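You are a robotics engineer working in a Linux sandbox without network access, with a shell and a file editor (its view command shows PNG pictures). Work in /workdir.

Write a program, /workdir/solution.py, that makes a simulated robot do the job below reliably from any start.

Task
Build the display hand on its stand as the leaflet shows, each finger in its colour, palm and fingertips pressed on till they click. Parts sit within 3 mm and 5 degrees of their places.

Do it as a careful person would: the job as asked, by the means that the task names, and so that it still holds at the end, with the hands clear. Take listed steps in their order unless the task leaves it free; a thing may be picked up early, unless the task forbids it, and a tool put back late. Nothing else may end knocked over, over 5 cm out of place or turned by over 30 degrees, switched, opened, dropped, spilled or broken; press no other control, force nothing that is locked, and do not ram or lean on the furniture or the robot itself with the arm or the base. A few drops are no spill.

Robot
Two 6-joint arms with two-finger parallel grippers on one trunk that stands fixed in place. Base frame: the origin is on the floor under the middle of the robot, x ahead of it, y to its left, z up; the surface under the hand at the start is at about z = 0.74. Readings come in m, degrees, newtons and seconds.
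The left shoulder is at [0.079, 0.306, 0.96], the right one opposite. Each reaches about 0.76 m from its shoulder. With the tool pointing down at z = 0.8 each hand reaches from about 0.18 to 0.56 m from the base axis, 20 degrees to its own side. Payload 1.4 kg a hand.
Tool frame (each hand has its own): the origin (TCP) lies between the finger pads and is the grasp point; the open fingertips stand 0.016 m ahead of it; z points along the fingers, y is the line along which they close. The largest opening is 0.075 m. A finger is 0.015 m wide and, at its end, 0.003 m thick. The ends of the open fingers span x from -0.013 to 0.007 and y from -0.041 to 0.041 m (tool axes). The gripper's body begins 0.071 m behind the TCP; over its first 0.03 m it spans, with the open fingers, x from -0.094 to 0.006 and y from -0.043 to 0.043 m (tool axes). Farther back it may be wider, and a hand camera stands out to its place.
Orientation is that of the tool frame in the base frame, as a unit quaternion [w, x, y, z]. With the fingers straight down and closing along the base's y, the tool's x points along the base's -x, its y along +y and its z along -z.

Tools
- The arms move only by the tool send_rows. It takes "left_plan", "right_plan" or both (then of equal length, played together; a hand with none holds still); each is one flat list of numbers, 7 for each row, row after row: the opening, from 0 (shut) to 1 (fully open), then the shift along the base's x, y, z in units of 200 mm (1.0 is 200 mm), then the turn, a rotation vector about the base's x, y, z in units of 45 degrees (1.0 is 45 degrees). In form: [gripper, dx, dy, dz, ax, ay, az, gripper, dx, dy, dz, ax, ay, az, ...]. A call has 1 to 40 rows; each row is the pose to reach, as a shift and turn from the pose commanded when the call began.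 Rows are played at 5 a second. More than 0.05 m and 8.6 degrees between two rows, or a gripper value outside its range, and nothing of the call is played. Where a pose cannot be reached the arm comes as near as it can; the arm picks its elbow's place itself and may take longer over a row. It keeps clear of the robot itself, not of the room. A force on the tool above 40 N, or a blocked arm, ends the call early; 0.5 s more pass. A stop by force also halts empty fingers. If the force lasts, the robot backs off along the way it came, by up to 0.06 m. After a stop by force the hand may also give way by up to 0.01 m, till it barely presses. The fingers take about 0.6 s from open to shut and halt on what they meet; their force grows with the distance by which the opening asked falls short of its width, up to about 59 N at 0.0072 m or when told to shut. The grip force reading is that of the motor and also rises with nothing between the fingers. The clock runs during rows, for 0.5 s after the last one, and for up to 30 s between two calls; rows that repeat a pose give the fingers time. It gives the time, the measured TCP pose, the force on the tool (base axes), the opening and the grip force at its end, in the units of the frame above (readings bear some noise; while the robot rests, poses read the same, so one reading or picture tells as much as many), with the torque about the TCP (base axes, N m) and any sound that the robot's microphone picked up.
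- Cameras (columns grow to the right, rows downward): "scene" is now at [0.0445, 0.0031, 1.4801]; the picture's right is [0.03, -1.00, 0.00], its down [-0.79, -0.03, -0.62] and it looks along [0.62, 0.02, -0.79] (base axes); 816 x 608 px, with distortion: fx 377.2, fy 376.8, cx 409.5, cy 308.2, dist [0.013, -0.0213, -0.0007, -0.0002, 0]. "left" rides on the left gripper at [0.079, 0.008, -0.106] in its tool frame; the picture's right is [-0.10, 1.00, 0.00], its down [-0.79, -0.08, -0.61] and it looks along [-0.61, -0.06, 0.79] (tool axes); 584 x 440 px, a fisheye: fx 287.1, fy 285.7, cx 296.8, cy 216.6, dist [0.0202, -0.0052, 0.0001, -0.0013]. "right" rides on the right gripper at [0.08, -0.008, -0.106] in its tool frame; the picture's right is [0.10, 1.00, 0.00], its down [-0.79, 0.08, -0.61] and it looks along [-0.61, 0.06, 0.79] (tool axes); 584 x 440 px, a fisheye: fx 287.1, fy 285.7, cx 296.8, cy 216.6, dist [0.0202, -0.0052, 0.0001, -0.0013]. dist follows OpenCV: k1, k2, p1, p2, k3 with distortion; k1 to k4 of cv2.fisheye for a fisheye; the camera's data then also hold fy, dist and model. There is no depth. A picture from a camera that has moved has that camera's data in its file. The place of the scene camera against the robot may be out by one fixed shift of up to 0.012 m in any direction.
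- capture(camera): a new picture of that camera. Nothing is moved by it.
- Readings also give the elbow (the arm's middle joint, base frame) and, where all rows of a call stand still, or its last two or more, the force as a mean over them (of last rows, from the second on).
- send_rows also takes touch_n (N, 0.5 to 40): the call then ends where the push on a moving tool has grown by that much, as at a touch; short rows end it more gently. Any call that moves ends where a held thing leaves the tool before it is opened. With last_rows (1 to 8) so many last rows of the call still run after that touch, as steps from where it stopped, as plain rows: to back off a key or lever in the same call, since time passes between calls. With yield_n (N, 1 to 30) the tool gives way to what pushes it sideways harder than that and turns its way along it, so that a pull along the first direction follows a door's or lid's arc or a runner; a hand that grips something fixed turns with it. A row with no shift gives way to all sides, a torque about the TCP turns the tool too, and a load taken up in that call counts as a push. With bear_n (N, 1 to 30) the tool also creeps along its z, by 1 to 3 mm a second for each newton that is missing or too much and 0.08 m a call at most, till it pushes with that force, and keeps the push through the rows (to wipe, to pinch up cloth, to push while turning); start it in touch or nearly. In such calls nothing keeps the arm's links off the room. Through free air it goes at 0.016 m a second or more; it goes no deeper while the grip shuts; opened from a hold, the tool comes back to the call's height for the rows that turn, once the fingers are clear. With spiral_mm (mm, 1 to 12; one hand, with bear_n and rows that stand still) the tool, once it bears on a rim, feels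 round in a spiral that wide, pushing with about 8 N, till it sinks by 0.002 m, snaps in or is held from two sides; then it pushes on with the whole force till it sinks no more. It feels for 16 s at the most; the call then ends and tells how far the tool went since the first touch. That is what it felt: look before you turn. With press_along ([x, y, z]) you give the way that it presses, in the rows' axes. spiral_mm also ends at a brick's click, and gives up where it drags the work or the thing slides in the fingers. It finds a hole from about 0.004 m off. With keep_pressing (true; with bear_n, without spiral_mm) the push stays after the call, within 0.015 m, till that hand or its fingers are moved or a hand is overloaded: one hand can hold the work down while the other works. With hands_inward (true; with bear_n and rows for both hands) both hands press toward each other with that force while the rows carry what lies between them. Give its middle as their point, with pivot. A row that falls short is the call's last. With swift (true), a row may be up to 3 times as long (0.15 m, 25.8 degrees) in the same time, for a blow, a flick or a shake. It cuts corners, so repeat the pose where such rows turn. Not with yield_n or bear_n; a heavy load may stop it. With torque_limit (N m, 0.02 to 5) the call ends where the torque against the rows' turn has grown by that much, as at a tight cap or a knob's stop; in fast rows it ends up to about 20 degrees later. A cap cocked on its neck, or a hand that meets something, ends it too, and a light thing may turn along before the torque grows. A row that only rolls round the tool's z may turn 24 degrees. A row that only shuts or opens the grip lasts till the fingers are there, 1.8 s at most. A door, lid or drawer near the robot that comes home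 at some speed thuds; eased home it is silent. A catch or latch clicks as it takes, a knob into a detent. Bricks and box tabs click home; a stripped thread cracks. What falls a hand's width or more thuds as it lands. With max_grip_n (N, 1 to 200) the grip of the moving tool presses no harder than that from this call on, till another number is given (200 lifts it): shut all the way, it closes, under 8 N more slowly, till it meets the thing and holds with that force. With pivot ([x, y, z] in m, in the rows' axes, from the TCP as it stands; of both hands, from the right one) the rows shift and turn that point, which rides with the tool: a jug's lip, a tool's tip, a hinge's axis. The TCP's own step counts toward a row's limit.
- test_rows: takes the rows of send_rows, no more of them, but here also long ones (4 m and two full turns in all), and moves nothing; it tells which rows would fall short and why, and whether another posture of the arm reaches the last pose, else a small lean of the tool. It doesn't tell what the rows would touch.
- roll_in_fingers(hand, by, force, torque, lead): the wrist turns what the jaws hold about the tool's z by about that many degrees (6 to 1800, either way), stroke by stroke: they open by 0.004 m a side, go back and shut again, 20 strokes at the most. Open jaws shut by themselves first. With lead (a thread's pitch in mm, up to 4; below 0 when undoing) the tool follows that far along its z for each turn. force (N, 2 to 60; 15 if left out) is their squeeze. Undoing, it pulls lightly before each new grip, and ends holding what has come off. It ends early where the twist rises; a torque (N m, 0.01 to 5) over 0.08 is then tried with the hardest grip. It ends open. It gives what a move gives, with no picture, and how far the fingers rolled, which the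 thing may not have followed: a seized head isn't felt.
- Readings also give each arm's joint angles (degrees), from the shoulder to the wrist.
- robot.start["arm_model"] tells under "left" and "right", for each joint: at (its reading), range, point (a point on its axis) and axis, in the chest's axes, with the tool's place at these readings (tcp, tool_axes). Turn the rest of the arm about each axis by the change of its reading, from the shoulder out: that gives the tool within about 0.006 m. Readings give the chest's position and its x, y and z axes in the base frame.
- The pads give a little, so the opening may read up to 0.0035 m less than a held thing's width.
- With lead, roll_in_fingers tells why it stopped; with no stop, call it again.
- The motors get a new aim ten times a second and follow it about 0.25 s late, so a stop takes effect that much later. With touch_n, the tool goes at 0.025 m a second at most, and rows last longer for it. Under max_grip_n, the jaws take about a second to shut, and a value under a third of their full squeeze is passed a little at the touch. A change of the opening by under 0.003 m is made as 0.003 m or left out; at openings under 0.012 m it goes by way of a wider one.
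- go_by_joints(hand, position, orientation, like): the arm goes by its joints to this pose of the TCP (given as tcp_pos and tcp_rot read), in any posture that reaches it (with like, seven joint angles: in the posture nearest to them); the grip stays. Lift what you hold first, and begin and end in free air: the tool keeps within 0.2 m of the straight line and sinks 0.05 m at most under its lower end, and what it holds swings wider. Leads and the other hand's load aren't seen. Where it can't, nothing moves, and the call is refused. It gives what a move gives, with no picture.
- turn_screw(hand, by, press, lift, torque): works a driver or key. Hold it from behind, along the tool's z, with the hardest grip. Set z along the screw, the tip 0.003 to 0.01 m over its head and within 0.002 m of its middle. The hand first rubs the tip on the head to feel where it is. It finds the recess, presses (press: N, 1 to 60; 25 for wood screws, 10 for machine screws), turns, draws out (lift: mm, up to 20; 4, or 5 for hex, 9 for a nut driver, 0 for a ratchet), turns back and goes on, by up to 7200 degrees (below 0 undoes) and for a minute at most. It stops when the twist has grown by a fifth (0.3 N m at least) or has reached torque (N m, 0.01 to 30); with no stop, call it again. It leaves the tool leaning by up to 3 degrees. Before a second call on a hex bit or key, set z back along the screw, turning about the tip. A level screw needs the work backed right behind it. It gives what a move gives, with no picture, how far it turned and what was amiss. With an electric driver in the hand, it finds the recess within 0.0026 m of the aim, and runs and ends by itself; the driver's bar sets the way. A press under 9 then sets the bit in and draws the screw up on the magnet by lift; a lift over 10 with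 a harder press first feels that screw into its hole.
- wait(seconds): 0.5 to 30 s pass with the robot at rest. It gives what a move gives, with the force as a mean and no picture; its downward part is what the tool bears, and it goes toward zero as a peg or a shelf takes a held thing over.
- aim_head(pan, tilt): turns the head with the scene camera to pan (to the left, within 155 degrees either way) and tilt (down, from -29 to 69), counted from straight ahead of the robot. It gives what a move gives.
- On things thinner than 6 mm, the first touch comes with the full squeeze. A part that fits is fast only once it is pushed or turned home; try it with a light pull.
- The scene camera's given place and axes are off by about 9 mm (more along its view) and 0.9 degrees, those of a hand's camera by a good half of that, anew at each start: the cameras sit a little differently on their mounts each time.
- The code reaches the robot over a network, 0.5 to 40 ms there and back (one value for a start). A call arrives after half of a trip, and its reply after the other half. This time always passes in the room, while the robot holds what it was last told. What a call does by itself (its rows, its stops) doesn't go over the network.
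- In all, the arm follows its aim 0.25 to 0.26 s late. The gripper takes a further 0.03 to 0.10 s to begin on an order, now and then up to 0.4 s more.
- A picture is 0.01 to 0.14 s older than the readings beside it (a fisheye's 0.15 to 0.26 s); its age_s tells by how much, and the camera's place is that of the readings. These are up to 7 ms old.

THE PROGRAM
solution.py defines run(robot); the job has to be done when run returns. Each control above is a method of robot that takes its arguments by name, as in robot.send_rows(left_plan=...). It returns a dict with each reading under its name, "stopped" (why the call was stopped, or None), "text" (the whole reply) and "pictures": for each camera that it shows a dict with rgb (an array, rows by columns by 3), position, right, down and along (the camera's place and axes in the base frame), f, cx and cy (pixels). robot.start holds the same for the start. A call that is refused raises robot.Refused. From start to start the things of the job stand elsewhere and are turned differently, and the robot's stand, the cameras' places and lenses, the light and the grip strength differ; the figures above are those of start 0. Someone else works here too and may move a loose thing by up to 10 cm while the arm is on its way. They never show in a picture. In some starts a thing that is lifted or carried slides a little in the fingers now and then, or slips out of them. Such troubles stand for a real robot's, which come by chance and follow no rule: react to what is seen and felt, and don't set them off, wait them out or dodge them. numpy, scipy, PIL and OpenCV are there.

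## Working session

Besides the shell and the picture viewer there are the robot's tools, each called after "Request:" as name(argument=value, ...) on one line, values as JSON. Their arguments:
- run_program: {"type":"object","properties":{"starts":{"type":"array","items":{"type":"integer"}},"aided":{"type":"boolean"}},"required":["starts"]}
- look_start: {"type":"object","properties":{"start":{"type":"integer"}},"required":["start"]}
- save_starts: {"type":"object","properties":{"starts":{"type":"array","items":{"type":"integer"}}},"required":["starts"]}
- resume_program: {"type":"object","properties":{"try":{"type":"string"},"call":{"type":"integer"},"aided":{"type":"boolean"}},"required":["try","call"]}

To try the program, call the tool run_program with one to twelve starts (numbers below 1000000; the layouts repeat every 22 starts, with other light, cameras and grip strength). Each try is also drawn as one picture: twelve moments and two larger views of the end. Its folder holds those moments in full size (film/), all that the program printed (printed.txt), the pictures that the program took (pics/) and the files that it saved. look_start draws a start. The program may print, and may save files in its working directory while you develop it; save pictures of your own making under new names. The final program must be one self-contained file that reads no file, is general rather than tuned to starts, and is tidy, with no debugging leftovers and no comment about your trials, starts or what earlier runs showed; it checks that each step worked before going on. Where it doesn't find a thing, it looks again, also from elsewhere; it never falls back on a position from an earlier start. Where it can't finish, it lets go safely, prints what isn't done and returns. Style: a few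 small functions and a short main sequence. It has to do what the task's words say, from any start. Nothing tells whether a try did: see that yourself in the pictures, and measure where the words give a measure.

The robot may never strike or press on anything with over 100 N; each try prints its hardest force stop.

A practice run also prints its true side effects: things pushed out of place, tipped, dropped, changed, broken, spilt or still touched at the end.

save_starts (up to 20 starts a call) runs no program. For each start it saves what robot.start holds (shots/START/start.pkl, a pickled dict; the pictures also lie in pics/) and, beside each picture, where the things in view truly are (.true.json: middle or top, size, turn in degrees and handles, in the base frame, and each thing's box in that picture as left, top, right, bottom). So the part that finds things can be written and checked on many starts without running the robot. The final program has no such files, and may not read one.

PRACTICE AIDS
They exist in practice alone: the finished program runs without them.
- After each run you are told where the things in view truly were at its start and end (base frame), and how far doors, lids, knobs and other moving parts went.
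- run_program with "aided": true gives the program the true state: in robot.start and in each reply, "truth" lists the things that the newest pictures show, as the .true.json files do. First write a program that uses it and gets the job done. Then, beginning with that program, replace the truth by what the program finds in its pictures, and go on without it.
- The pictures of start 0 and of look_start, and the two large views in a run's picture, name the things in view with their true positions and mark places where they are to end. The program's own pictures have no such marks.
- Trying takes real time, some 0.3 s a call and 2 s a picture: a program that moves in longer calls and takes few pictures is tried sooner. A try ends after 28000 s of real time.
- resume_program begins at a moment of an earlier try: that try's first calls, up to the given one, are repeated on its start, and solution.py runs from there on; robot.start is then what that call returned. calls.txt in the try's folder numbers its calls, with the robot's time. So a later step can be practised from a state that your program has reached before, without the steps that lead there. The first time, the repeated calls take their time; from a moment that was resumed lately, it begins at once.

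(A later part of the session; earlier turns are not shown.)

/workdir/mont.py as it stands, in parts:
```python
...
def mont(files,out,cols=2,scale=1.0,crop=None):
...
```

Request:
run_program(starts=[205,206,207,208,209,210,211,212,213,214,215,216], aided=false)

```text
start 205: the program ran to its end; ended at 888 s after 488 calls; force stops 0; side effects: none; picture: runs/055_start205/film.png
truly, at the start (base frame, m): hand stand middle [0.464, 0.005, 0.777], turned 106.0 degrees; cuff middle [0.326, 0.224, 0.752], turned -119.0 degrees; wrist ring middle [0.337, -0.211, 0.747], turned -117.0 degrees; long finger segment middle [0.511, 0.224, 0.757], turned 177.0 degrees; long finger segment middle [0.5, -0.272, 0.755], turned -32.0 degrees; short finger segment middle [0.254, -0.138, 0.749], turned -162.0 degrees; long finger segment middle [0.223, 0.086, 0.758], turned -35.0 degrees; short finger segment middle [0.352, 0.036, 0.751], turned 167.0 degrees; long finger segment middle [0.403, 0.373, 0.756], turned 22.0 degrees; short finger segment middle [0.325, -0.404, 0.749], turned -18.0 degrees; long finger segment middle [0.353, -0.031, 0.752], turned 164.0 degrees; short finger segment middle [0.248, 0.003, 0.747], turned -97.0 degrees; palm middle [0.592, -0.161, 0.809], turned -93.0 degrees; fingertip middle [0.273, 0.293, 0.749], turned -75.0 degrees; fingertip middle [0.198, -0.099, 0.749], turned 150.0 degrees; fingertip middle [0.466, 0.192, 0.749], turned -159.0 degrees
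truly, at the end (base frame, m): hand stand middle [0.464, 0.006, 0.777], turned 107.0 degrees; cuff middle [0.464, 0.006, 0.766], turned -43.0 degrees; wrist ring middle [0.464, 0.006, 0.785], turned 155.0 degrees; long finger segment middle [0.447, 0.065, 0.846], turned 139.0 degrees; long finger segment middle [0.454, 0.041, 0.878], turned 24.0 degrees; short finger segment middle [0.454, 0.04, 0.903], turned -124.0 degrees; long finger segment middle [0.461, 0.017, 0.881], turned 59.0 degrees; short finger segment middle [0.461, 0.017, 0.91], turned 167.0 degrees; long finger segment middle [0.468, -0.005, 0.879], turned -66.0 degrees; short finger segment middle [0.468, -0.005, 0.904], turned 136.0 degrees; long finger segment middle [0.475, -0.029, 0.875], turned -170.0 degrees; short finger segment middle [0.475, -0.029, 0.895], turned -111.0 degrees; palm middle [0.461, 0.018, 0.862], turned -73.0 degrees; fingertip middle [0.447, 0.065, 0.873], turned 136.0 degrees; fingertip middle [0.461, 0.017, 0.931], turned 2.0 degrees; fingertip middle [0.454, 0.04, 0.922], turned 75.0 degrees

start 206: the program ran to its end; ended at 792 s after 492 calls; force stops 0; side effects: none; picture: runs/055_start206/film.png
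truly, at the start (base frame, m): hand stand middle [0.352, -0.143, 0.777], turned -115.0 degrees; cuff middle [0.44, 0.143, 0.752], turned 167.0 degrees; wrist ring middle [0.299, -0.309, 0.747], turned 169.0 degrees; long finger segment middle [0.333, 0.259, 0.757], turned -110.0 degrees; long finger segment middle [0.655, -0.141, 0.755], turned 20.0 degrees; short finger segment middle [0.434, 0.268, 0.749], turned -1.0 degrees; long finger segment middle [0.33, 0.045, 0.758], turned 64.0 degrees; short finger segment middle [0.535, 0.207, 0.751], turned -100.0 degrees; long finger segment middle [0.322, 0.169, 0.756], turned -85.0 degrees; short finger segment middle [0.489, -0.311, 0.749], turned -97.0 degrees; long finger segment middle [0.236, -0.098, 0.752], turned -52.0 degrees; short finger segment middle [0.338, 0.334, 0.747], turned -37.0 degrees; palm middle [0.491, -0.169, 0.809], turned -83.0 degrees; fingertip middle [0.453, -0.007, 0.749], turned -55.0 degrees; fingertip middle [0.427, -0.303, 0.749], turned 72.0 degrees; fingertip middle [0.421, 0.309, 0.749], turned 75.0 degrees
truly, at the end (base frame, m): hand stand middle [0.352, -0.143, 0.777], turned -115.0 degrees; cuff middle [0.352, -0.143, 0.766], turned 141.0 degrees; wrist ring middle [0.352, -0.143, 0.785], turned 171.0 degrees; long finger segment middle [0.379, -0.087, 0.846], turned -133.0 degrees; long finger segment middle [0.368, -0.111, 0.878], turned 56.0 degrees; short finger segment middle [0.368, -0.111, 0.903], turned -74.0 degrees; long finger segment middle [0.357, -0.133, 0.881], turned 70.0 degrees; short finger segment middle [0.357, -0.132, 0.91], turned -142.0 degrees; long finger segment middle [0.347, -0.155, 0.879], turned -112.0 degrees; short finger segment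 middle [0.347, -0.155, 0.904], turned -48.0 degrees; long finger segment middle [0.337, -0.175, 0.875], turned 172.0 degrees; short finger segment middle [0.337, -0.175, 0.895], turned -88.0 degrees; palm middle [0.358, -0.132, 0.862], turned -115.0 degrees; fingertip middle [0.368, -0.111, 0.922], turned -118.0 degrees; fingertip middle [0.337, -0.176, 0.913], turned -99.0 degrees; fingertip middle [0.379, -0.088, 0.873], turned 113.0 degrees

start 207: the program ran to its end; ended at 700 s after 458 calls; force stops 0; side effects: none; picture: runs/055_start207/film.png
truly, at the start (base frame, m): hand stand middle [0.388, 0.265, 0.777], turned 94.0 degrees; cuff middle [0.397, 0.121, 0.752], turned -104.0 degrees; wrist ring middle [0.31, -0.087, 0.747], turned -65.0 degrees; long finger segment middle [0.592, 0.397, 0.757], turned 62.0 degrees; long finger segment middle [0.561, -0.168, 0.755], turned 108.0 degrees; short finger segment middle [0.409, 0.507, 0.749], turned 36.0 degrees; long finger segment middle [0.551, -0.102, 0.758], turned 93.0 degrees; short finger segment middle [0.546, 0.322, 0.751], turned 59.0 degrees; long finger segment middle [0.623, 0.23, 0.756], turned -166.0 degrees; short finger segment middle [0.448, -0.121, 0.749], turned -61.0 degrees; long finger segment middle [0.319, 0.002, 0.752], turned 15.0 degrees; short finger segment middle [0.246, 0.364, 0.747], turned 81.0 degrees; palm middle [0.548, 0.076, 0.809], turned -97.0 degrees; fingertip middle [0.302, 0.144, 0.749], turned 156.0 degrees; fingertip middle [0.314, -0.165, 0.749], turned 48.0 degrees; fingertip middle [0.487, 0.494, 0.749], turned -8.0 degrees
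truly, at the end (base frame, m): hand stand middle [0.388, 0.265, 0.777], turned 94.0 degrees; cuff middle [0.388, 0.265, 0.766], turned -84.0 degrees; wrist ring middle [0.388, 0.264, 0.785], turned -44.0 degrees; long finger segment middle [0.383, 0.325, 0.846], turned -20.0 degrees; long finger segment middle [0.385, 0.3, 0.878], turned 88.0 degrees; short finger segment middle [0.385, 0.3, 0.903], turned -76.0 degrees; long finger segment middle [0.387, 0.276, 0.881], turned 83.0 degrees; short finger segment middle [0.387, 0.276, 0.91], turned 82.0 degrees; long finger segment middle [0.388, 0.252, 0.879], turned -99.0 degrees; short finger segment middle [0.388, 0.252, 0.904], turned -72.0 degrees; long finger segment middle [0.39, 0.228, 0.875], turned 21.0 degrees; short finger segment middle [0.391, 0.229, 0.895], turned -76.0 degrees; palm middle [0.387, 0.277, 0.862], turned -86.0 degrees; fingertip middle [0.387, 0.277, 0.931], turned -104.0 degrees; fingertip middle [0.39, 0.229, 0.913], turned -115.0 degrees; fingertip middle [0.385, 0.3, 0.922], turned 141.0 degrees

start 208: the program ran to its end; ended at 697 s after 439 calls; force stops 0; side effects: none; picture: runs/055_start208/film.png
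truly, at the start (base frame, m): hand stand middle [0.468, -0.011, 0.777], turned 16.0 degrees; cuff middle [0.598, 0.429, 0.752], turned 179.0 degrees; wrist ring middle [0.564, 0.167, 0.747], turned 39.0 degrees; long finger segment middle [0.443, 0.57, 0.757], turned 80.0 degrees; long finger segment middle [0.657, -0.127, 0.755], turned -89.0 degrees; short finger segment middle [0.53, 0.307, 0.749], turned 76.0 degrees; long finger segment middle [0.438, 0.133, 0.758], turned 160.0 degrees; short finger segment middle [0.358, 0.462, 0.751], turned 145.0 degrees; long finger segment middle [0.422, 0.436, 0.756], turned -11.0 degrees; short finger segment middle [0.286, 0.098, 0.749], turned 114.0 degrees; long finger segment middle [0.679, 0.029, 0.752], turned -161.0 degrees; short finger segment middle [0.422, 0.365, 0.747], turned 153.0 degrees; palm middle [0.6, -0.073, 0.809], turned -96.0 degrees; fingertip middle [0.363, 0.19, 0.749], turned 100.0 degrees; fingertip middle [0.451, 0.179, 0.749], turned 23.0 degrees; fingertip middle [0.401, 0.487, 0.749], turned 164.0 degrees
truly, at the end (base frame, m): hand stand middle [0.468, -0.012, 0.777], turned 16.0 degrees; cuff middle [0.468, -0.012, 0.766], turned 118.0 degrees; wrist ring middle [0.468, -0.012, 0.785], turned -5.0 degrees; long finger segment middle [0.409, -0.028, 0.846], turned 35.0 degrees; long finger segment middle [0.434, -0.021, 0.878], turned -61.0 degrees; short finger segment middle [0.434, -0.021, 0.903], turned 16.0 degrees; long finger segment middle [0.457, -0.014, 0.881], turned 144.0 degrees; short finger segment middle [0.457, -0.015, 0.91], turned 72.0 degrees; long finger segment middle [0.48, -0.008, 0.879], turned -37.0 degrees; short finger segment middle [0.48, -0.009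, 0.904], turned 61.0 degrees; long finger segment middle [0.503, -0.002, 0.875], turned -117.0 degrees; short finger segment middle [0.503, -0.002, 0.895], turned 153.0 degrees; palm middle [0.456, -0.015, 0.862], turned 15.0 degrees; fingertip middle [0.457, -0.014, 0.931], turned -163.0 degrees; fingertip middle [0.434, -0.021, 0.922], turned 152.0 degrees; fingertip middle [0.503, -0.002, 0.913], turned 75.0 degrees

start 209: the program ran to its end; ended at 790 s after 483 calls; force stops 0; side effects: none; picture: runs/055_start209/film.png
truly, at the start (base frame, m): hand stand middle [0.389, 0.22, 0.777], turned -98.0 degrees; cuff middle [0.569, 0.234, 0.752], turned 6.0 degrees; wrist ring middle [0.373, -0.126, 0.747], turned 110.0 degrees; long finger segment middle [0.505, 0.05, 0.757], turned -94.0 degrees; long finger segment middle [0.233, -0.324, 0.755], turned -29.0 degrees; short finger segment middle [0.311, -0.006, 0.749], turned 89.0 degrees; long finger segment middle [0.542, -0.078, 0.758], turned -144.0 degrees; short finger segment middle [0.302, 0.477, 0.751], turned -155.0 degrees; long finger segment middle [0.257, 0.173, 0.756], turned 85.0 degrees; short finger segment middle [0.385, -0.029, 0.749], turned -141.0 degrees; long finger segment middle [0.264, 0.029, 0.752], turned -178.0 degrees; short finger segment middle [0.562, 0.025, 0.747], turned 123.0 degrees; palm middle [0.597, -0.163, 0.809], turned -85.0 degrees; fingertip middle [0.219, 0.113, 0.749], turned -160.0 degrees; fingertip middle [0.509, -0.217, 0.749], turned 83.0 degrees; fingertip middle [0.498, 0.194, 0.749], turned 116.0 degrees
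truly, at the end (base frame, m): hand stand middle [0.337, 0.3, 0.777], turned -101.0 degrees; cuff middle [0.337, 0.3, 0.766], turned 110.0 degrees; wrist ring middle [0.337, 0.3, 0.785], turned 69.0 degrees; long finger segment middle [0.349, 0.36, 0.846], turned -3.0 degrees; long finger segment middle [0.344, 0.335, 0.878], turned 34.0 degrees; short finger segment middle [0.344, 0.335, 0.903], turned -175.0 degrees; long finger segment middle [0.34, 0.312, 0.881], turned -65.0 degrees; short finger segment middle [0.34, 0.312, 0.91], turned -178.0 degrees; long finger segment middle [0.335, 0.288, 0.879], turned 74.0 degrees; short finger segment middle [0.335, 0.288, 0.904], turned -16.0 degrees; long finger segment middle [0.33, 0.265, 0.875], turned 170.0 degrees; short finger segment middle [0.33, 0.265, 0.895], turned -129.0 degrees; palm middle [0.34, 0.312, 0.862], turned -101.0 degrees; fingertip middle [0.339, 0.312, 0.931], turned 63.0 degrees; fingertip middle [0.335, 0.288, 0.924], turned -100.0 degrees; fingertip middle [0.344, 0.335, 0.922], turned 106.0 degrees

start 210: the program ran to its end; ended at 870 s after 496 calls; force stops 0; side effects: none; picture: runs/055_start210/film.png
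truly, at the start (base frame, m): hand stand middle [0.527, 0.083, 0.777], turned 178.0 degrees; cuff middle [0.417, 0.22, 0.752], turned 95.0 degrees; wrist ring middle [0.332, 0.283, 0.747], turned -110.0 degrees; long finger segment middle [0.43, 0.386, 0.757], turned 48.0 degrees; long finger segment middle [0.401, -0.221, 0.755], turned 42.0 degrees; short finger segment middle [0.245, 0.412, 0.749], turned -99.0 degrees; long finger segment middle [0.356, -0.295, 0.758], turned 45.0 degrees; short finger segment middle [0.475, 0.283, 0.751], turned -75.0 degrees; long finger segment middle [0.319, 0.415, 0.756], turned 67.0 degrees; short finger segment middle [0.588, -0.112, 0.749], turned -96.0 degrees; long finger segment middle [0.476, -0.161, 0.752], turned 103.0 degrees; short finger segment middle [0.405, 0.122, 0.747], turned 87.0 degrees; palm middle [0.473, -0.052, 0.809], turned -64.0 degrees; fingertip middle [0.406, 0.051, 0.749], turned -165.0 degrees; fingertip middle [0.308, -0.178, 0.749], turned 70.0 degrees; fingertip middle [0.293, 0.124, 0.749], turned 125.0 degrees
truly, at the end (base frame, m): hand stand middle [0.526, 0.084, 0.777], turned 179.0 degrees; cuff middle [0.527, 0.084, 0.766], turned 77.0 degrees; wrist ring middle [0.526, 0.084, 0.785], turned 126.0 degrees; long finger segment middle [0.465, 0.085, 0.846], turned 0.0 degrees; long finger segment middle [0.49, 0.085, 0.878], turned 72.0 degrees; short finger segment middle [0.49, 0.085, 0.903], turned 89.0 degrees; long finger segment middle [0.514, 0.084, 0.881], turned 107.0 degrees; short finger segment middle [0.514, 0.084, 0.91], turned -66.0 degrees; long finger segment middle [0.538, 0.084, 0.879], turned 107.0 degrees; short finger segment middle [0.538, 0.084, 0.904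], turned -32.0 degrees; long finger segment middle [0.562, 0.083, 0.875], turned 151.0 degrees; palm middle [0.514, 0.084, 0.862], turned -1.0 degrees; fingertip middle [0.538, 0.083, 0.924], turned 177.0 degrees; fingertip middle [0.465, 0.085, 0.873], turned -135.0 degrees; fingertip middle [0.514, 0.084, 0.931], turned -165.0 degrees; fingertip middle [0.49, 0.084, 0.922], turned -134.0 degrees

start 211: the program ran to its end; ended at 786 s after 480 calls; force stops 0; side effects: none; picture: runs/055_start211/film.png
truly, at the start (base frame, m): hand stand middle [0.412, -0.108, 0.777], turned -97.0 degrees; cuff middle [0.435, 0.155, 0.752], turned 37.0 degrees; wrist ring middle [0.528, -0.046, 0.747], turned 8.0 degrees; long finger segment middle [0.526, 0.186, 0.757], turned -138.0 degrees; long finger segment middle [0.277, -0.071, 0.755], turned 152.0 degrees; short finger segment middle [0.521, 0.039, 0.749], turned -107.0 degrees; long finger segment middle [0.466, -0.377, 0.758], turned 32.0 degrees; short finger segment middle [0.376, 0.352, 0.751], turned 76.0 degrees; long finger segment middle [0.526, 0.268, 0.756], turned 80.0 degrees; short finger segment middle [0.453, -0.308, 0.749], turned -109.0 degrees; long finger segment middle [0.566, 0.012, 0.752], turned 102.0 degrees; short finger segment middle [0.426, 0.3, 0.747], turned -59.0 degrees; palm middle [0.672, -0.194, 0.809], turned -121.0 degrees; fingertip middle [0.624, 0.086, 0.749], turned 133.0 degrees; fingertip middle [0.363, -0.225, 0.749], turned 136.0 degrees; fingertip middle [0.303, 0.265, 0.749], turned 109.0 degrees
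truly, at the end (base frame, m): hand stand middle [0.412, -0.108, 0.777], turned -96.0 degrees; cuff middle [0.412, -0.108, 0.766], turned 16.0 degrees; wrist ring middle [0.411, -0.108, 0.785], turned -106.0 degrees; long finger segment middle [0.419, -0.047, 0.846], turned 172.0 degrees; long finger segment middle [0.415, -0.072, 0.878], turned 144.0 degrees; short finger segment middle [0.416, -0.072, 0.903], turned -62.0 degrees; long finger segment middle [0.413, -0.096, 0.881], turned 102.0 degrees; short finger segment middle [0.413, -0.095, 0.91], turned 55.0 degrees; long finger segment middle [0.41, -0.119, 0.879], turned -5.0 degrees; short finger segment middle [0.41, -0.119, 0.904], turned -42.0 degrees; long finger segment middle [0.408, -0.143, 0.875], turned 154.0 degrees; short finger segment middle [0.408, -0.143, 0.895], turned -131.0 degrees; palm middle [0.413, -0.095, 0.862], turned -97.0 degrees; fingertip middle [0.41, -0.119, 0.924], turned -4.0 degrees; fingertip middle [0.413, -0.096, 0.931], turned 120.0 degrees; fingertip middle [0.416, -0.072, 0.922], turned 128.0 degrees

start 212: the program ran to its end; ended at 1026 s after 567 calls; force stops 0; side effects: none; picture: runs/055_start212/film.png
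truly, at the start (base frame, m): hand stand middle [0.519, 0.026, 0.777], turned -62.0 degrees; cuff middle [0.426, 0.491, 0.752], turned -55.0 degrees; wrist ring middle [0.671, -0.07, 0.747], turned -73.0 degrees; long finger segment middle [0.383, -0.076, 0.757], turned -33.0 degrees; long finger segment middle [0.424, -0.177, 0.755], turned -166.0 degrees; short finger segment middle [0.496, 0.337, 0.749], turned -90.0 degrees; long finger segment middle [0.384, 0.039, 0.758], turned -78.0 degrees; short finger segment middle [0.582, 0.269, 0.751], turned 47.0 degrees; long finger segment middle [0.441, 0.238, 0.756], turned 83.0 degrees; short finger segment middle [0.443, -0.293, 0.749], turned 163.0 degrees; long finger segment middle [0.663, -0.003, 0.752], turned -54.0 degrees; short finger segment middle [0.519, 0.197, 0.747], turned -109.0 degrees; palm middle [0.646, -0.176, 0.809], turned -102.0 degrees; fingertip middle [0.395, 0.13, 0.749], turned -171.0 degrees; fingertip middle [0.357, -0.15, 0.749], turned -57.0 degrees; fingertip middle [0.548, 0.385, 0.749], turned -115.0 degrees
truly, at the end (base frame, m): hand stand middle [0.519, 0.026, 0.777], turned -62.0 degrees; cuff middle [0.519, 0.026, 0.766], turned -118.0 degrees; wrist ring middle [0.519, 0.026, 0.785], turned -75.0 degrees; long finger segment middle [0.49, 0.08, 0.846], turned -20.0 degrees; long finger segment middle [0.502, 0.058, 0.878], turned -151.0 degrees; short finger segment middle [0.503, 0.058, 0.903], turned -152.0 degrees; long finger segment middle [0.513, 0.036, 0.881], turned -70.0 degrees; short finger segment middle [0.514, 0.037, 0.91], turned 17.0 degrees; long finger segment middle [0.525, 0.015, 0.879], turned 52.0 degrees; short finger segment middle [0.525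, 0.016, 0.904], turned -125.0 degrees; long finger segment middle [0.536, -0.005, 0.875], turned -73.0 degrees; short finger segment middle [0.536, -0.005, 0.895], turned -157.0 degrees; palm middle [0.513, 0.037, 0.862], turned -62.0 degrees; fingertip middle [0.514, 0.037, 0.931], turned 45.0 degrees; fingertip middle [0.502, 0.058, 0.922], turned 160.0 degrees; fingertip middle [0.525, 0.016, 0.924], turned 117.0 degrees

start 213: the program ran to its end; ended at 881 s after 533 calls; force stops 0; side effects: none; picture: runs/055_start213/film.png
truly, at the start (base frame, m): hand stand middle [0.341, -0.108, 0.777], turned 96.0 degrees; cuff middle [0.562, 0.071, 0.752], turned -9.0 degrees; wrist ring middle [0.379, -0.464, 0.747], turned -75.0 degrees; long finger segment middle [0.415, 0.343, 0.757], turned 121.0 degrees; long finger segment middle [0.536, -0.106, 0.755], turned -67.0 degrees; short finger segment middle [0.625, 0.248, 0.749], turned 124.0 degrees; long finger segment middle [0.445, -0.339, 0.758], turned -101.0 degrees; short finger segment middle [0.333, 0.277, 0.751], turned 179.0 degrees; long finger segment middle [0.432, 0.227, 0.756], turned 146.0 degrees; short finger segment middle [0.549, -0.205, 0.749], turned 103.0 degrees; long finger segment middle [0.587, -0.097, 0.752], turned -57.0 degrees; short finger segment middle [0.464, -0.094, 0.747], turned -54.0 degrees; palm middle [0.715, -0.144, 0.809], turned -88.0 degrees; fingertip middle [0.538, -0.054, 0.749], turned -19.0 degrees; fingertip middle [0.53, -0.162, 0.749], turned 169.0 degrees; fingertip middle [0.392, 0.115, 0.749], turned -36.0 degrees
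truly, at the end (base frame, m): hand stand middle [0.341, -0.108, 0.777], turned 96.0 degrees; cuff middle [0.341, -0.108, 0.766], turned -36.0 degrees; wrist ring middle [0.341, -0.109, 0.785], turned -24.0 degrees; long finger segment middle [0.334, -0.047, 0.846], turned 59.0 degrees; long finger segment middle [0.337, -0.073, 0.878], turned 12.0 degrees; short finger segment middle [0.337, -0.072, 0.903], turned 34.0 degrees; long finger segment middle [0.339, -0.096, 0.881], turned -9.0 degrees; short finger segment middle [0.339, -0.096, 0.91], turned 124.0 degrees; long finger segment middle [0.343, -0.12, 0.879], turned 75.0 degrees; short finger segment middle [0.342, -0.12, 0.904], turned -176.0 degrees; long finger segment middle [0.345, -0.143, 0.875], turned 14.0 degrees; short finger segment middle [0.346, -0.143, 0.895], turned -148.0 degrees; palm middle [0.339, -0.096, 0.862], turned -83.0 degrees; fingertip middle [0.339, -0.096, 0.931], turned 133.0 degrees; fingertip middle [0.342, -0.12, 0.924], turned -82.0 degrees; fingertip middle [0.333, -0.047, 0.873], turned 98.0 degrees

start 214: the program ran to its end; ended at 1000 s after 546 calls; force stops 0; side effects: none; picture: runs/055_start214/film.png
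truly, at the start (base frame, m): hand stand middle [0.516, 0.136, 0.777], turned -67.0 degrees; cuff middle [0.388, 0.266, 0.752], turned 63.0 degrees; wrist ring middle [0.505, -0.211, 0.747], turned 89.0 degrees; long finger segment middle [0.305, 0.204, 0.757], turned 117.0 degrees; long finger segment middle [0.409, 0.079, 0.755], turned -137.0 degrees; short finger segment middle [0.551, 0.342, 0.749], turned -95.0 degrees; long finger segment middle [0.379, 0.171, 0.758], turned 169.0 degrees; short finger segment middle [0.337, -0.035, 0.751], turned -7.0 degrees; long finger segment middle [0.362, 0.015, 0.756], turned 131.0 degrees; short finger segment middle [0.579, -0.307, 0.749], turned 156.0 degrees; long finger segment middle [0.288, -0.124, 0.752], turned 89.0 degrees; short finger segment middle [0.44, 0.353, 0.747], turned 176.0 degrees; palm middle [0.703, -0.082, 0.809], turned -64.0 degrees; fingertip middle [0.537, 0.271, 0.749], turned -9.0 degrees; fingertip middle [0.389, -0.258, 0.749], turned -174.0 degrees; fingertip middle [0.391, 0.379, 0.749], turned -50.0 degrees
truly, at the end (base frame, m): hand stand middle [0.516, 0.136, 0.777], turned -67.0 degrees; cuff middle [0.517, 0.137, 0.766], turned -30.0 degrees; wrist ring middle [0.516, 0.136, 0.785], turned 130.0 degrees; long finger segment middle [0.492, 0.193, 0.846], turned -134.0 degrees; long finger segment middle [0.502, 0.169, 0.878], turned -146.0 degrees; short finger segment middle [0.502, 0.169, 0.903], turned -164.0 degrees; long finger segment middle [0.511, 0.148, 0.881], turned 178.0 degrees; short finger segment middle [0.511, 0.148, 0.91], turned 2.0 degrees; long finger segment middle [0.521, 0.126, 0.879], turned 110.0 degrees; short finger segment middle [0.521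, 0.125, 0.904], turned 147.0 degrees; long finger segment middle [0.531, 0.104, 0.875], turned 123.0 degrees; short finger segment middle [0.53, 0.103, 0.895], turned 109.0 degrees; palm middle [0.511, 0.148, 0.862], turned -67.0 degrees; fingertip middle [0.521, 0.125, 0.924], turned -80.0 degrees; fingertip middle [0.502, 0.169, 0.922], turned 141.0 degrees; fingertip middle [0.492, 0.193, 0.873], turned 159.0 degrees

start 215: the program ran to its end; ended at 823 s after 475 calls; force stops 0; side effects: none; picture: runs/055_start215/film.png
truly, at the start (base frame, m): hand stand middle [0.478, -0.03, 0.777], turned -106.0 degrees; cuff middle [0.462, 0.126, 0.752], turned -177.0 degrees; wrist ring middle [0.45, -0.526, 0.747], turned -128.0 degrees; long finger segment middle [0.379, -0.215, 0.757], turned 179.0 degrees; long finger segment middle [0.317, -0.055, 0.755], turned -75.0 degrees; short finger segment middle [0.612, -0.143, 0.749], turned 134.0 degrees; long finger segment middle [0.674, -0.083, 0.758], turned 74.0 degrees; short finger segment middle [0.287, 0.317, 0.751], turned 106.0 degrees; long finger segment middle [0.669, 0.069, 0.756], turned -15.0 degrees; short finger segment middle [0.602, -0.023, 0.749], turned 126.0 degrees; long finger segment middle [0.369, -0.363, 0.752], turned 144.0 degrees; short finger segment middle [0.391, 0.102, 0.747], turned -69.0 degrees; palm middle [0.531, -0.267, 0.809], turned -86.0 degrees; fingertip middle [0.405, 0.248, 0.749], turned 29.0 degrees; fingertip middle [0.375, 0.058, 0.749], turned 37.0 degrees; fingertip middle [0.502, 0.183, 0.749], turned 20.0 degrees
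truly, at the end (base frame, m): hand stand middle [0.478, -0.03, 0.777], turned -106.0 degrees; cuff middle [0.478, -0.03, 0.766], turned 166.0 degrees; wrist ring middle [0.478, -0.03, 0.785], turned -164.0 degrees; long finger segment middle [0.495, 0.029, 0.846], turned -178.0 degrees; long finger segment middle [0.488, 0.004, 0.878], turned -91.0 degrees; short finger segment middle [0.488, 0.004, 0.903], turned 173.0 degrees; long finger segment middle [0.481, -0.019, 0.881], turned 105.0 degrees; short finger segment middle [0.481, -0.018, 0.91], turned 144.0 degrees; long finger segment middle [0.475, -0.042, 0.879], turned -60.0 degrees; short finger segment middle [0.474, -0.042, 0.904], turned 152.0 degrees; long finger segment middle [0.468, -0.065, 0.875], turned -129.0 degrees; short finger segment middle [0.468, -0.065, 0.895], turned -39.0 degrees; palm middle [0.481, -0.018, 0.862], turned -106.0 degrees; fingertip middle [0.495, 0.029, 0.873], turned 122.0 degrees; fingertip middle [0.488, 0.004, 0.922], turned 119.0 degrees; fingertip middle [0.481, -0.019, 0.931], turned 94.0 degrees

start 216: the program ran to its end; ended at 839 s after 490 calls; force stops 0; side effects: none; picture: runs/055_start216/film.png
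truly, at the start (base frame, m): hand stand middle [0.45, -0.093, 0.777], turned 86.0 degrees; cuff middle [0.447, 0.134, 0.752], turned -163.0 degrees; wrist ring middle [0.453, -0.228, 0.747], turned 97.0 degrees; long finger segment middle [0.414, 0.389, 0.757], turned 153.0 degrees; long finger segment middle [0.329, -0.15, 0.755], turned 173.0 degrees; short finger segment middle [0.51, 0.205, 0.749], turned 123.0 degrees; long finger segment middle [0.59, -0.162, 0.758], turned -90.0 degrees; short finger segment middle [0.589, 0.027, 0.751], turned -102.0 degrees; long finger segment middle [0.36, 0.312, 0.756], turned -24.0 degrees; short finger segment middle [0.671, -0.176, 0.749], turned 132.0 degrees; long finger segment middle [0.611, -0.434, 0.752], turned -44.0 degrees; short finger segment middle [0.383, 0.269, 0.747], turned -43.0 degrees; palm middle [0.552, -0.295, 0.809], turned -63.0 degrees; fingertip middle [0.58, 0.161, 0.749], turned 110.0 degrees; fingertip middle [0.54, -0.059, 0.749], turned -120.0 degrees; fingertip middle [0.511, 0.097, 0.749], turned 119.0 degrees
truly, at the end (base frame, m): hand stand middle [0.45, -0.093, 0.777], turned 86.0 degrees; cuff middle [0.45, -0.093, 0.766], turned -180.0 degrees; wrist ring middle [0.45, -0.093, 0.785], turned 51.0 degrees; long finger segment middle [0.455, -0.032, 0.846], turned 75.0 degrees; long finger segment middle [0.452, -0.057, 0.878], turned 169.0 degrees; short finger segment middle [0.453, -0.057, 0.903], turned 75.0 degrees; long finger segment middle [0.452, -0.081, 0.881], turned -54.0 degrees; short finger segment middle [0.451, -0.081, 0.91], turned -103.0 degrees; long finger segment middle [0.45, -0.105, 0.879], turned -28.0 degrees; short finger segment middle [0.449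, -0.105, 0.904], turned -173.0 degrees; long finger segment middle [0.448, -0.129, 0.875], turned 42.0 degrees; short finger segment middle [0.448, -0.129, 0.895], turned -21.0 degrees; palm middle [0.451, -0.08, 0.862], turned -94.0 degrees; fingertip middle [0.451, -0.081, 0.932], turned 101.0 degrees; fingertip middle [0.448, -0.129, 0.913], turned -94.0 degrees; fingertip middle [0.453, -0.057, 0.922], turned 73.0 degrees
```

```bash
cd /workdir; for r in runs/055_*; do echo "$r: $(cat $r/printed.txt | tr '\n' ' ')"; done; ls runs/055_start209 runs/055_start209/film; ls runs/055_start209/pics | tail -4; head -5 runs/055_start209/calls.txt; grep -il "stop" runs/055_*/calls.txt; cat mont.py; ls *.py | tr '\n' ' '
```

```text
runs/055_start205: 
runs/055_start206: 
runs/055_start207: 
runs/055_start208: 
runs/055_start209: 
runs/055_start210: 
runs/055_start211: 
runs/055_start212: 
runs/055_start213: 
runs/055_start214: 
runs/055_start215: 
runs/055_start216: 
runs/055_start209:
calls.txt
film
film.png
pics
printed.txt
solution.py

runs/055_start209/film:
00_0s.png
01_34s.png
02_83s.png
03_120s.png
04_207s.png
05_261s.png
06_394s.png
07_548s.png
08_604s.png
09_655s.png
10_740s.png
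11_790s.png
523_left.json
523_left.png
525_left.json
525_left.png
1 3.8 s send_rows
2 7.0 s send_rows
3 7.1 s capture
4 13.5 s send_rows
5 13.6 s capture
import sys,cv2,numpy as np
def mont(files,out,cols=2,scale=1.0,crop=None):
    ims=[]
    for f in files:
        im=cv2.imread(f) if isinstance(f,str) else f
        if crop: im=im[crop[1]:crop[3],crop[0]:crop[2]]
        if scale!=1: im=cv2.resize(im,None,fx=scale,fy=scale,interpolation=cv2.INTER_CUBIC if scale>1 else cv2.INTER_AREA)
        im=im.copy()
        if isinstance(f,str): cv2.putText(im,f.split('/')[-1][:-4],(3,14),0,0.5,(0,255,255),1)
        ims.append(im)
    H=max(i.shape[0] for i in ims); W=max(i.shape[1] for i in ims)
    ims=[cv2.copyMakeBorder(i,0,H-i.shape[0],0,W-i.shape[1],0) for i in ims]
    while len(ims)%cols: ims.append(np.zeros_like(ims[0]))
    cv2.imwrite(out,np.vstack([np.hstack(ims[i:i+cols]) for i in range(0,len(ims),cols)]))
if __name__=='__main__':
    import argparse
    a=argparse.ArgumentParser(); a.add_argument('f',nargs='+'); a.add_argument('-o',default='v/a.png'); a.add_argument('-c',type=int,default=2); a.add_argument('-s',type=float,default=1); a.add_argument('-r',type=int,nargs=4)
    a=a.parse_args(); mont(a.f,a.o,a.c,a.s,a.r)
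ba.py dbg.py dev.py e1.py e2.py e3.py e30.py e4.py e40.py e41.py e42.py e43.py e50.py e51.py e52.py ed.py exp_head.py final_v10.py final_v11.py final_v7.py final_v8.py final_v9.py kin.py models.py mont.py off.py old_route.py p1.py p2.py plot.py probe.py res.py shapefit.py solution.py t1.py t10.py t100.py t11.py t12.py t13.py t14.py t15.py t16.py t17.py t18.py t19.py t2.py t20.py t21.py t22.py t23.py t24.py t25.py t26.py t27.py t28.py t29.py t3.py t30.py t31.py t32.py t33.py t34.py t35.py t36.py t37.py t38.py t39.py t4.py t40.py t41.py t42.py t43.py t44.py t45.py t46.py t47.py t48.py t49.py t5.py t50.py t51.py t52.py t53.py t54.py t55.py t56.py t57.py t58.py t59.py t6.py t60.py t61.py t62.py t63.py t64.py t65.py t66.py t67.py t68.py t7.py t70.py t71.py t72.py t73.py t74.py t75.py t8.py t80.py t81.py t82.py t83.py t90.py t91.py t92.py t93.py t94.py t95.py t96.py t97.py t98.py t99.py vis.py 
```

View /workdir/runs/055_start209/film.png

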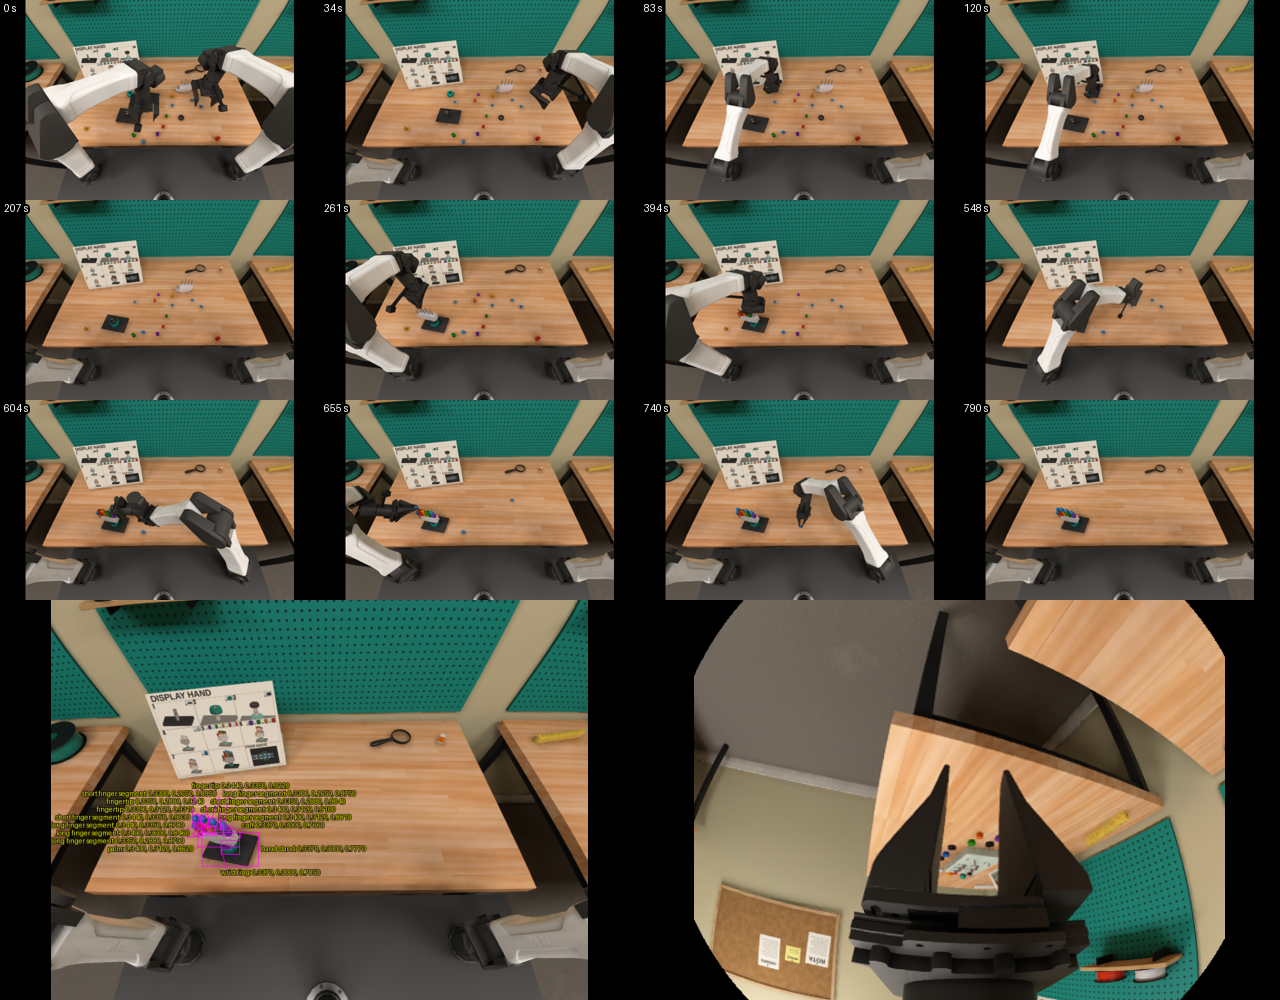

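```bash
cd /workdir && cat > ends.py <<'EOF'
import sys,glob,os,cv2,numpy as np
from mont import mont
ims=[]
for r in sorted(glob.glob(f'runs/{sys.argv[1]}_*')):
    fs=sorted(glob.glob(r+'/pics/*.png'),key=lambda f:int(os.path.basename(f).split('_')[0]))
    im=cv2.imread(fs[-1])[0:330,110:470].copy(); cv2.putText(im,r[-3:]+' '+os.path.basename(fs[-1])[:-4],(3,14),0,.5,(0,255,255),1); ims.append(cv2.resize(im,None,fx=1.3,fy=1.3,interpolation=cv2.INTER_CUBIC))
mont(ims,'v/a.png',4)
EOF
python3 ends.py 055
```

```text
(no output)
```

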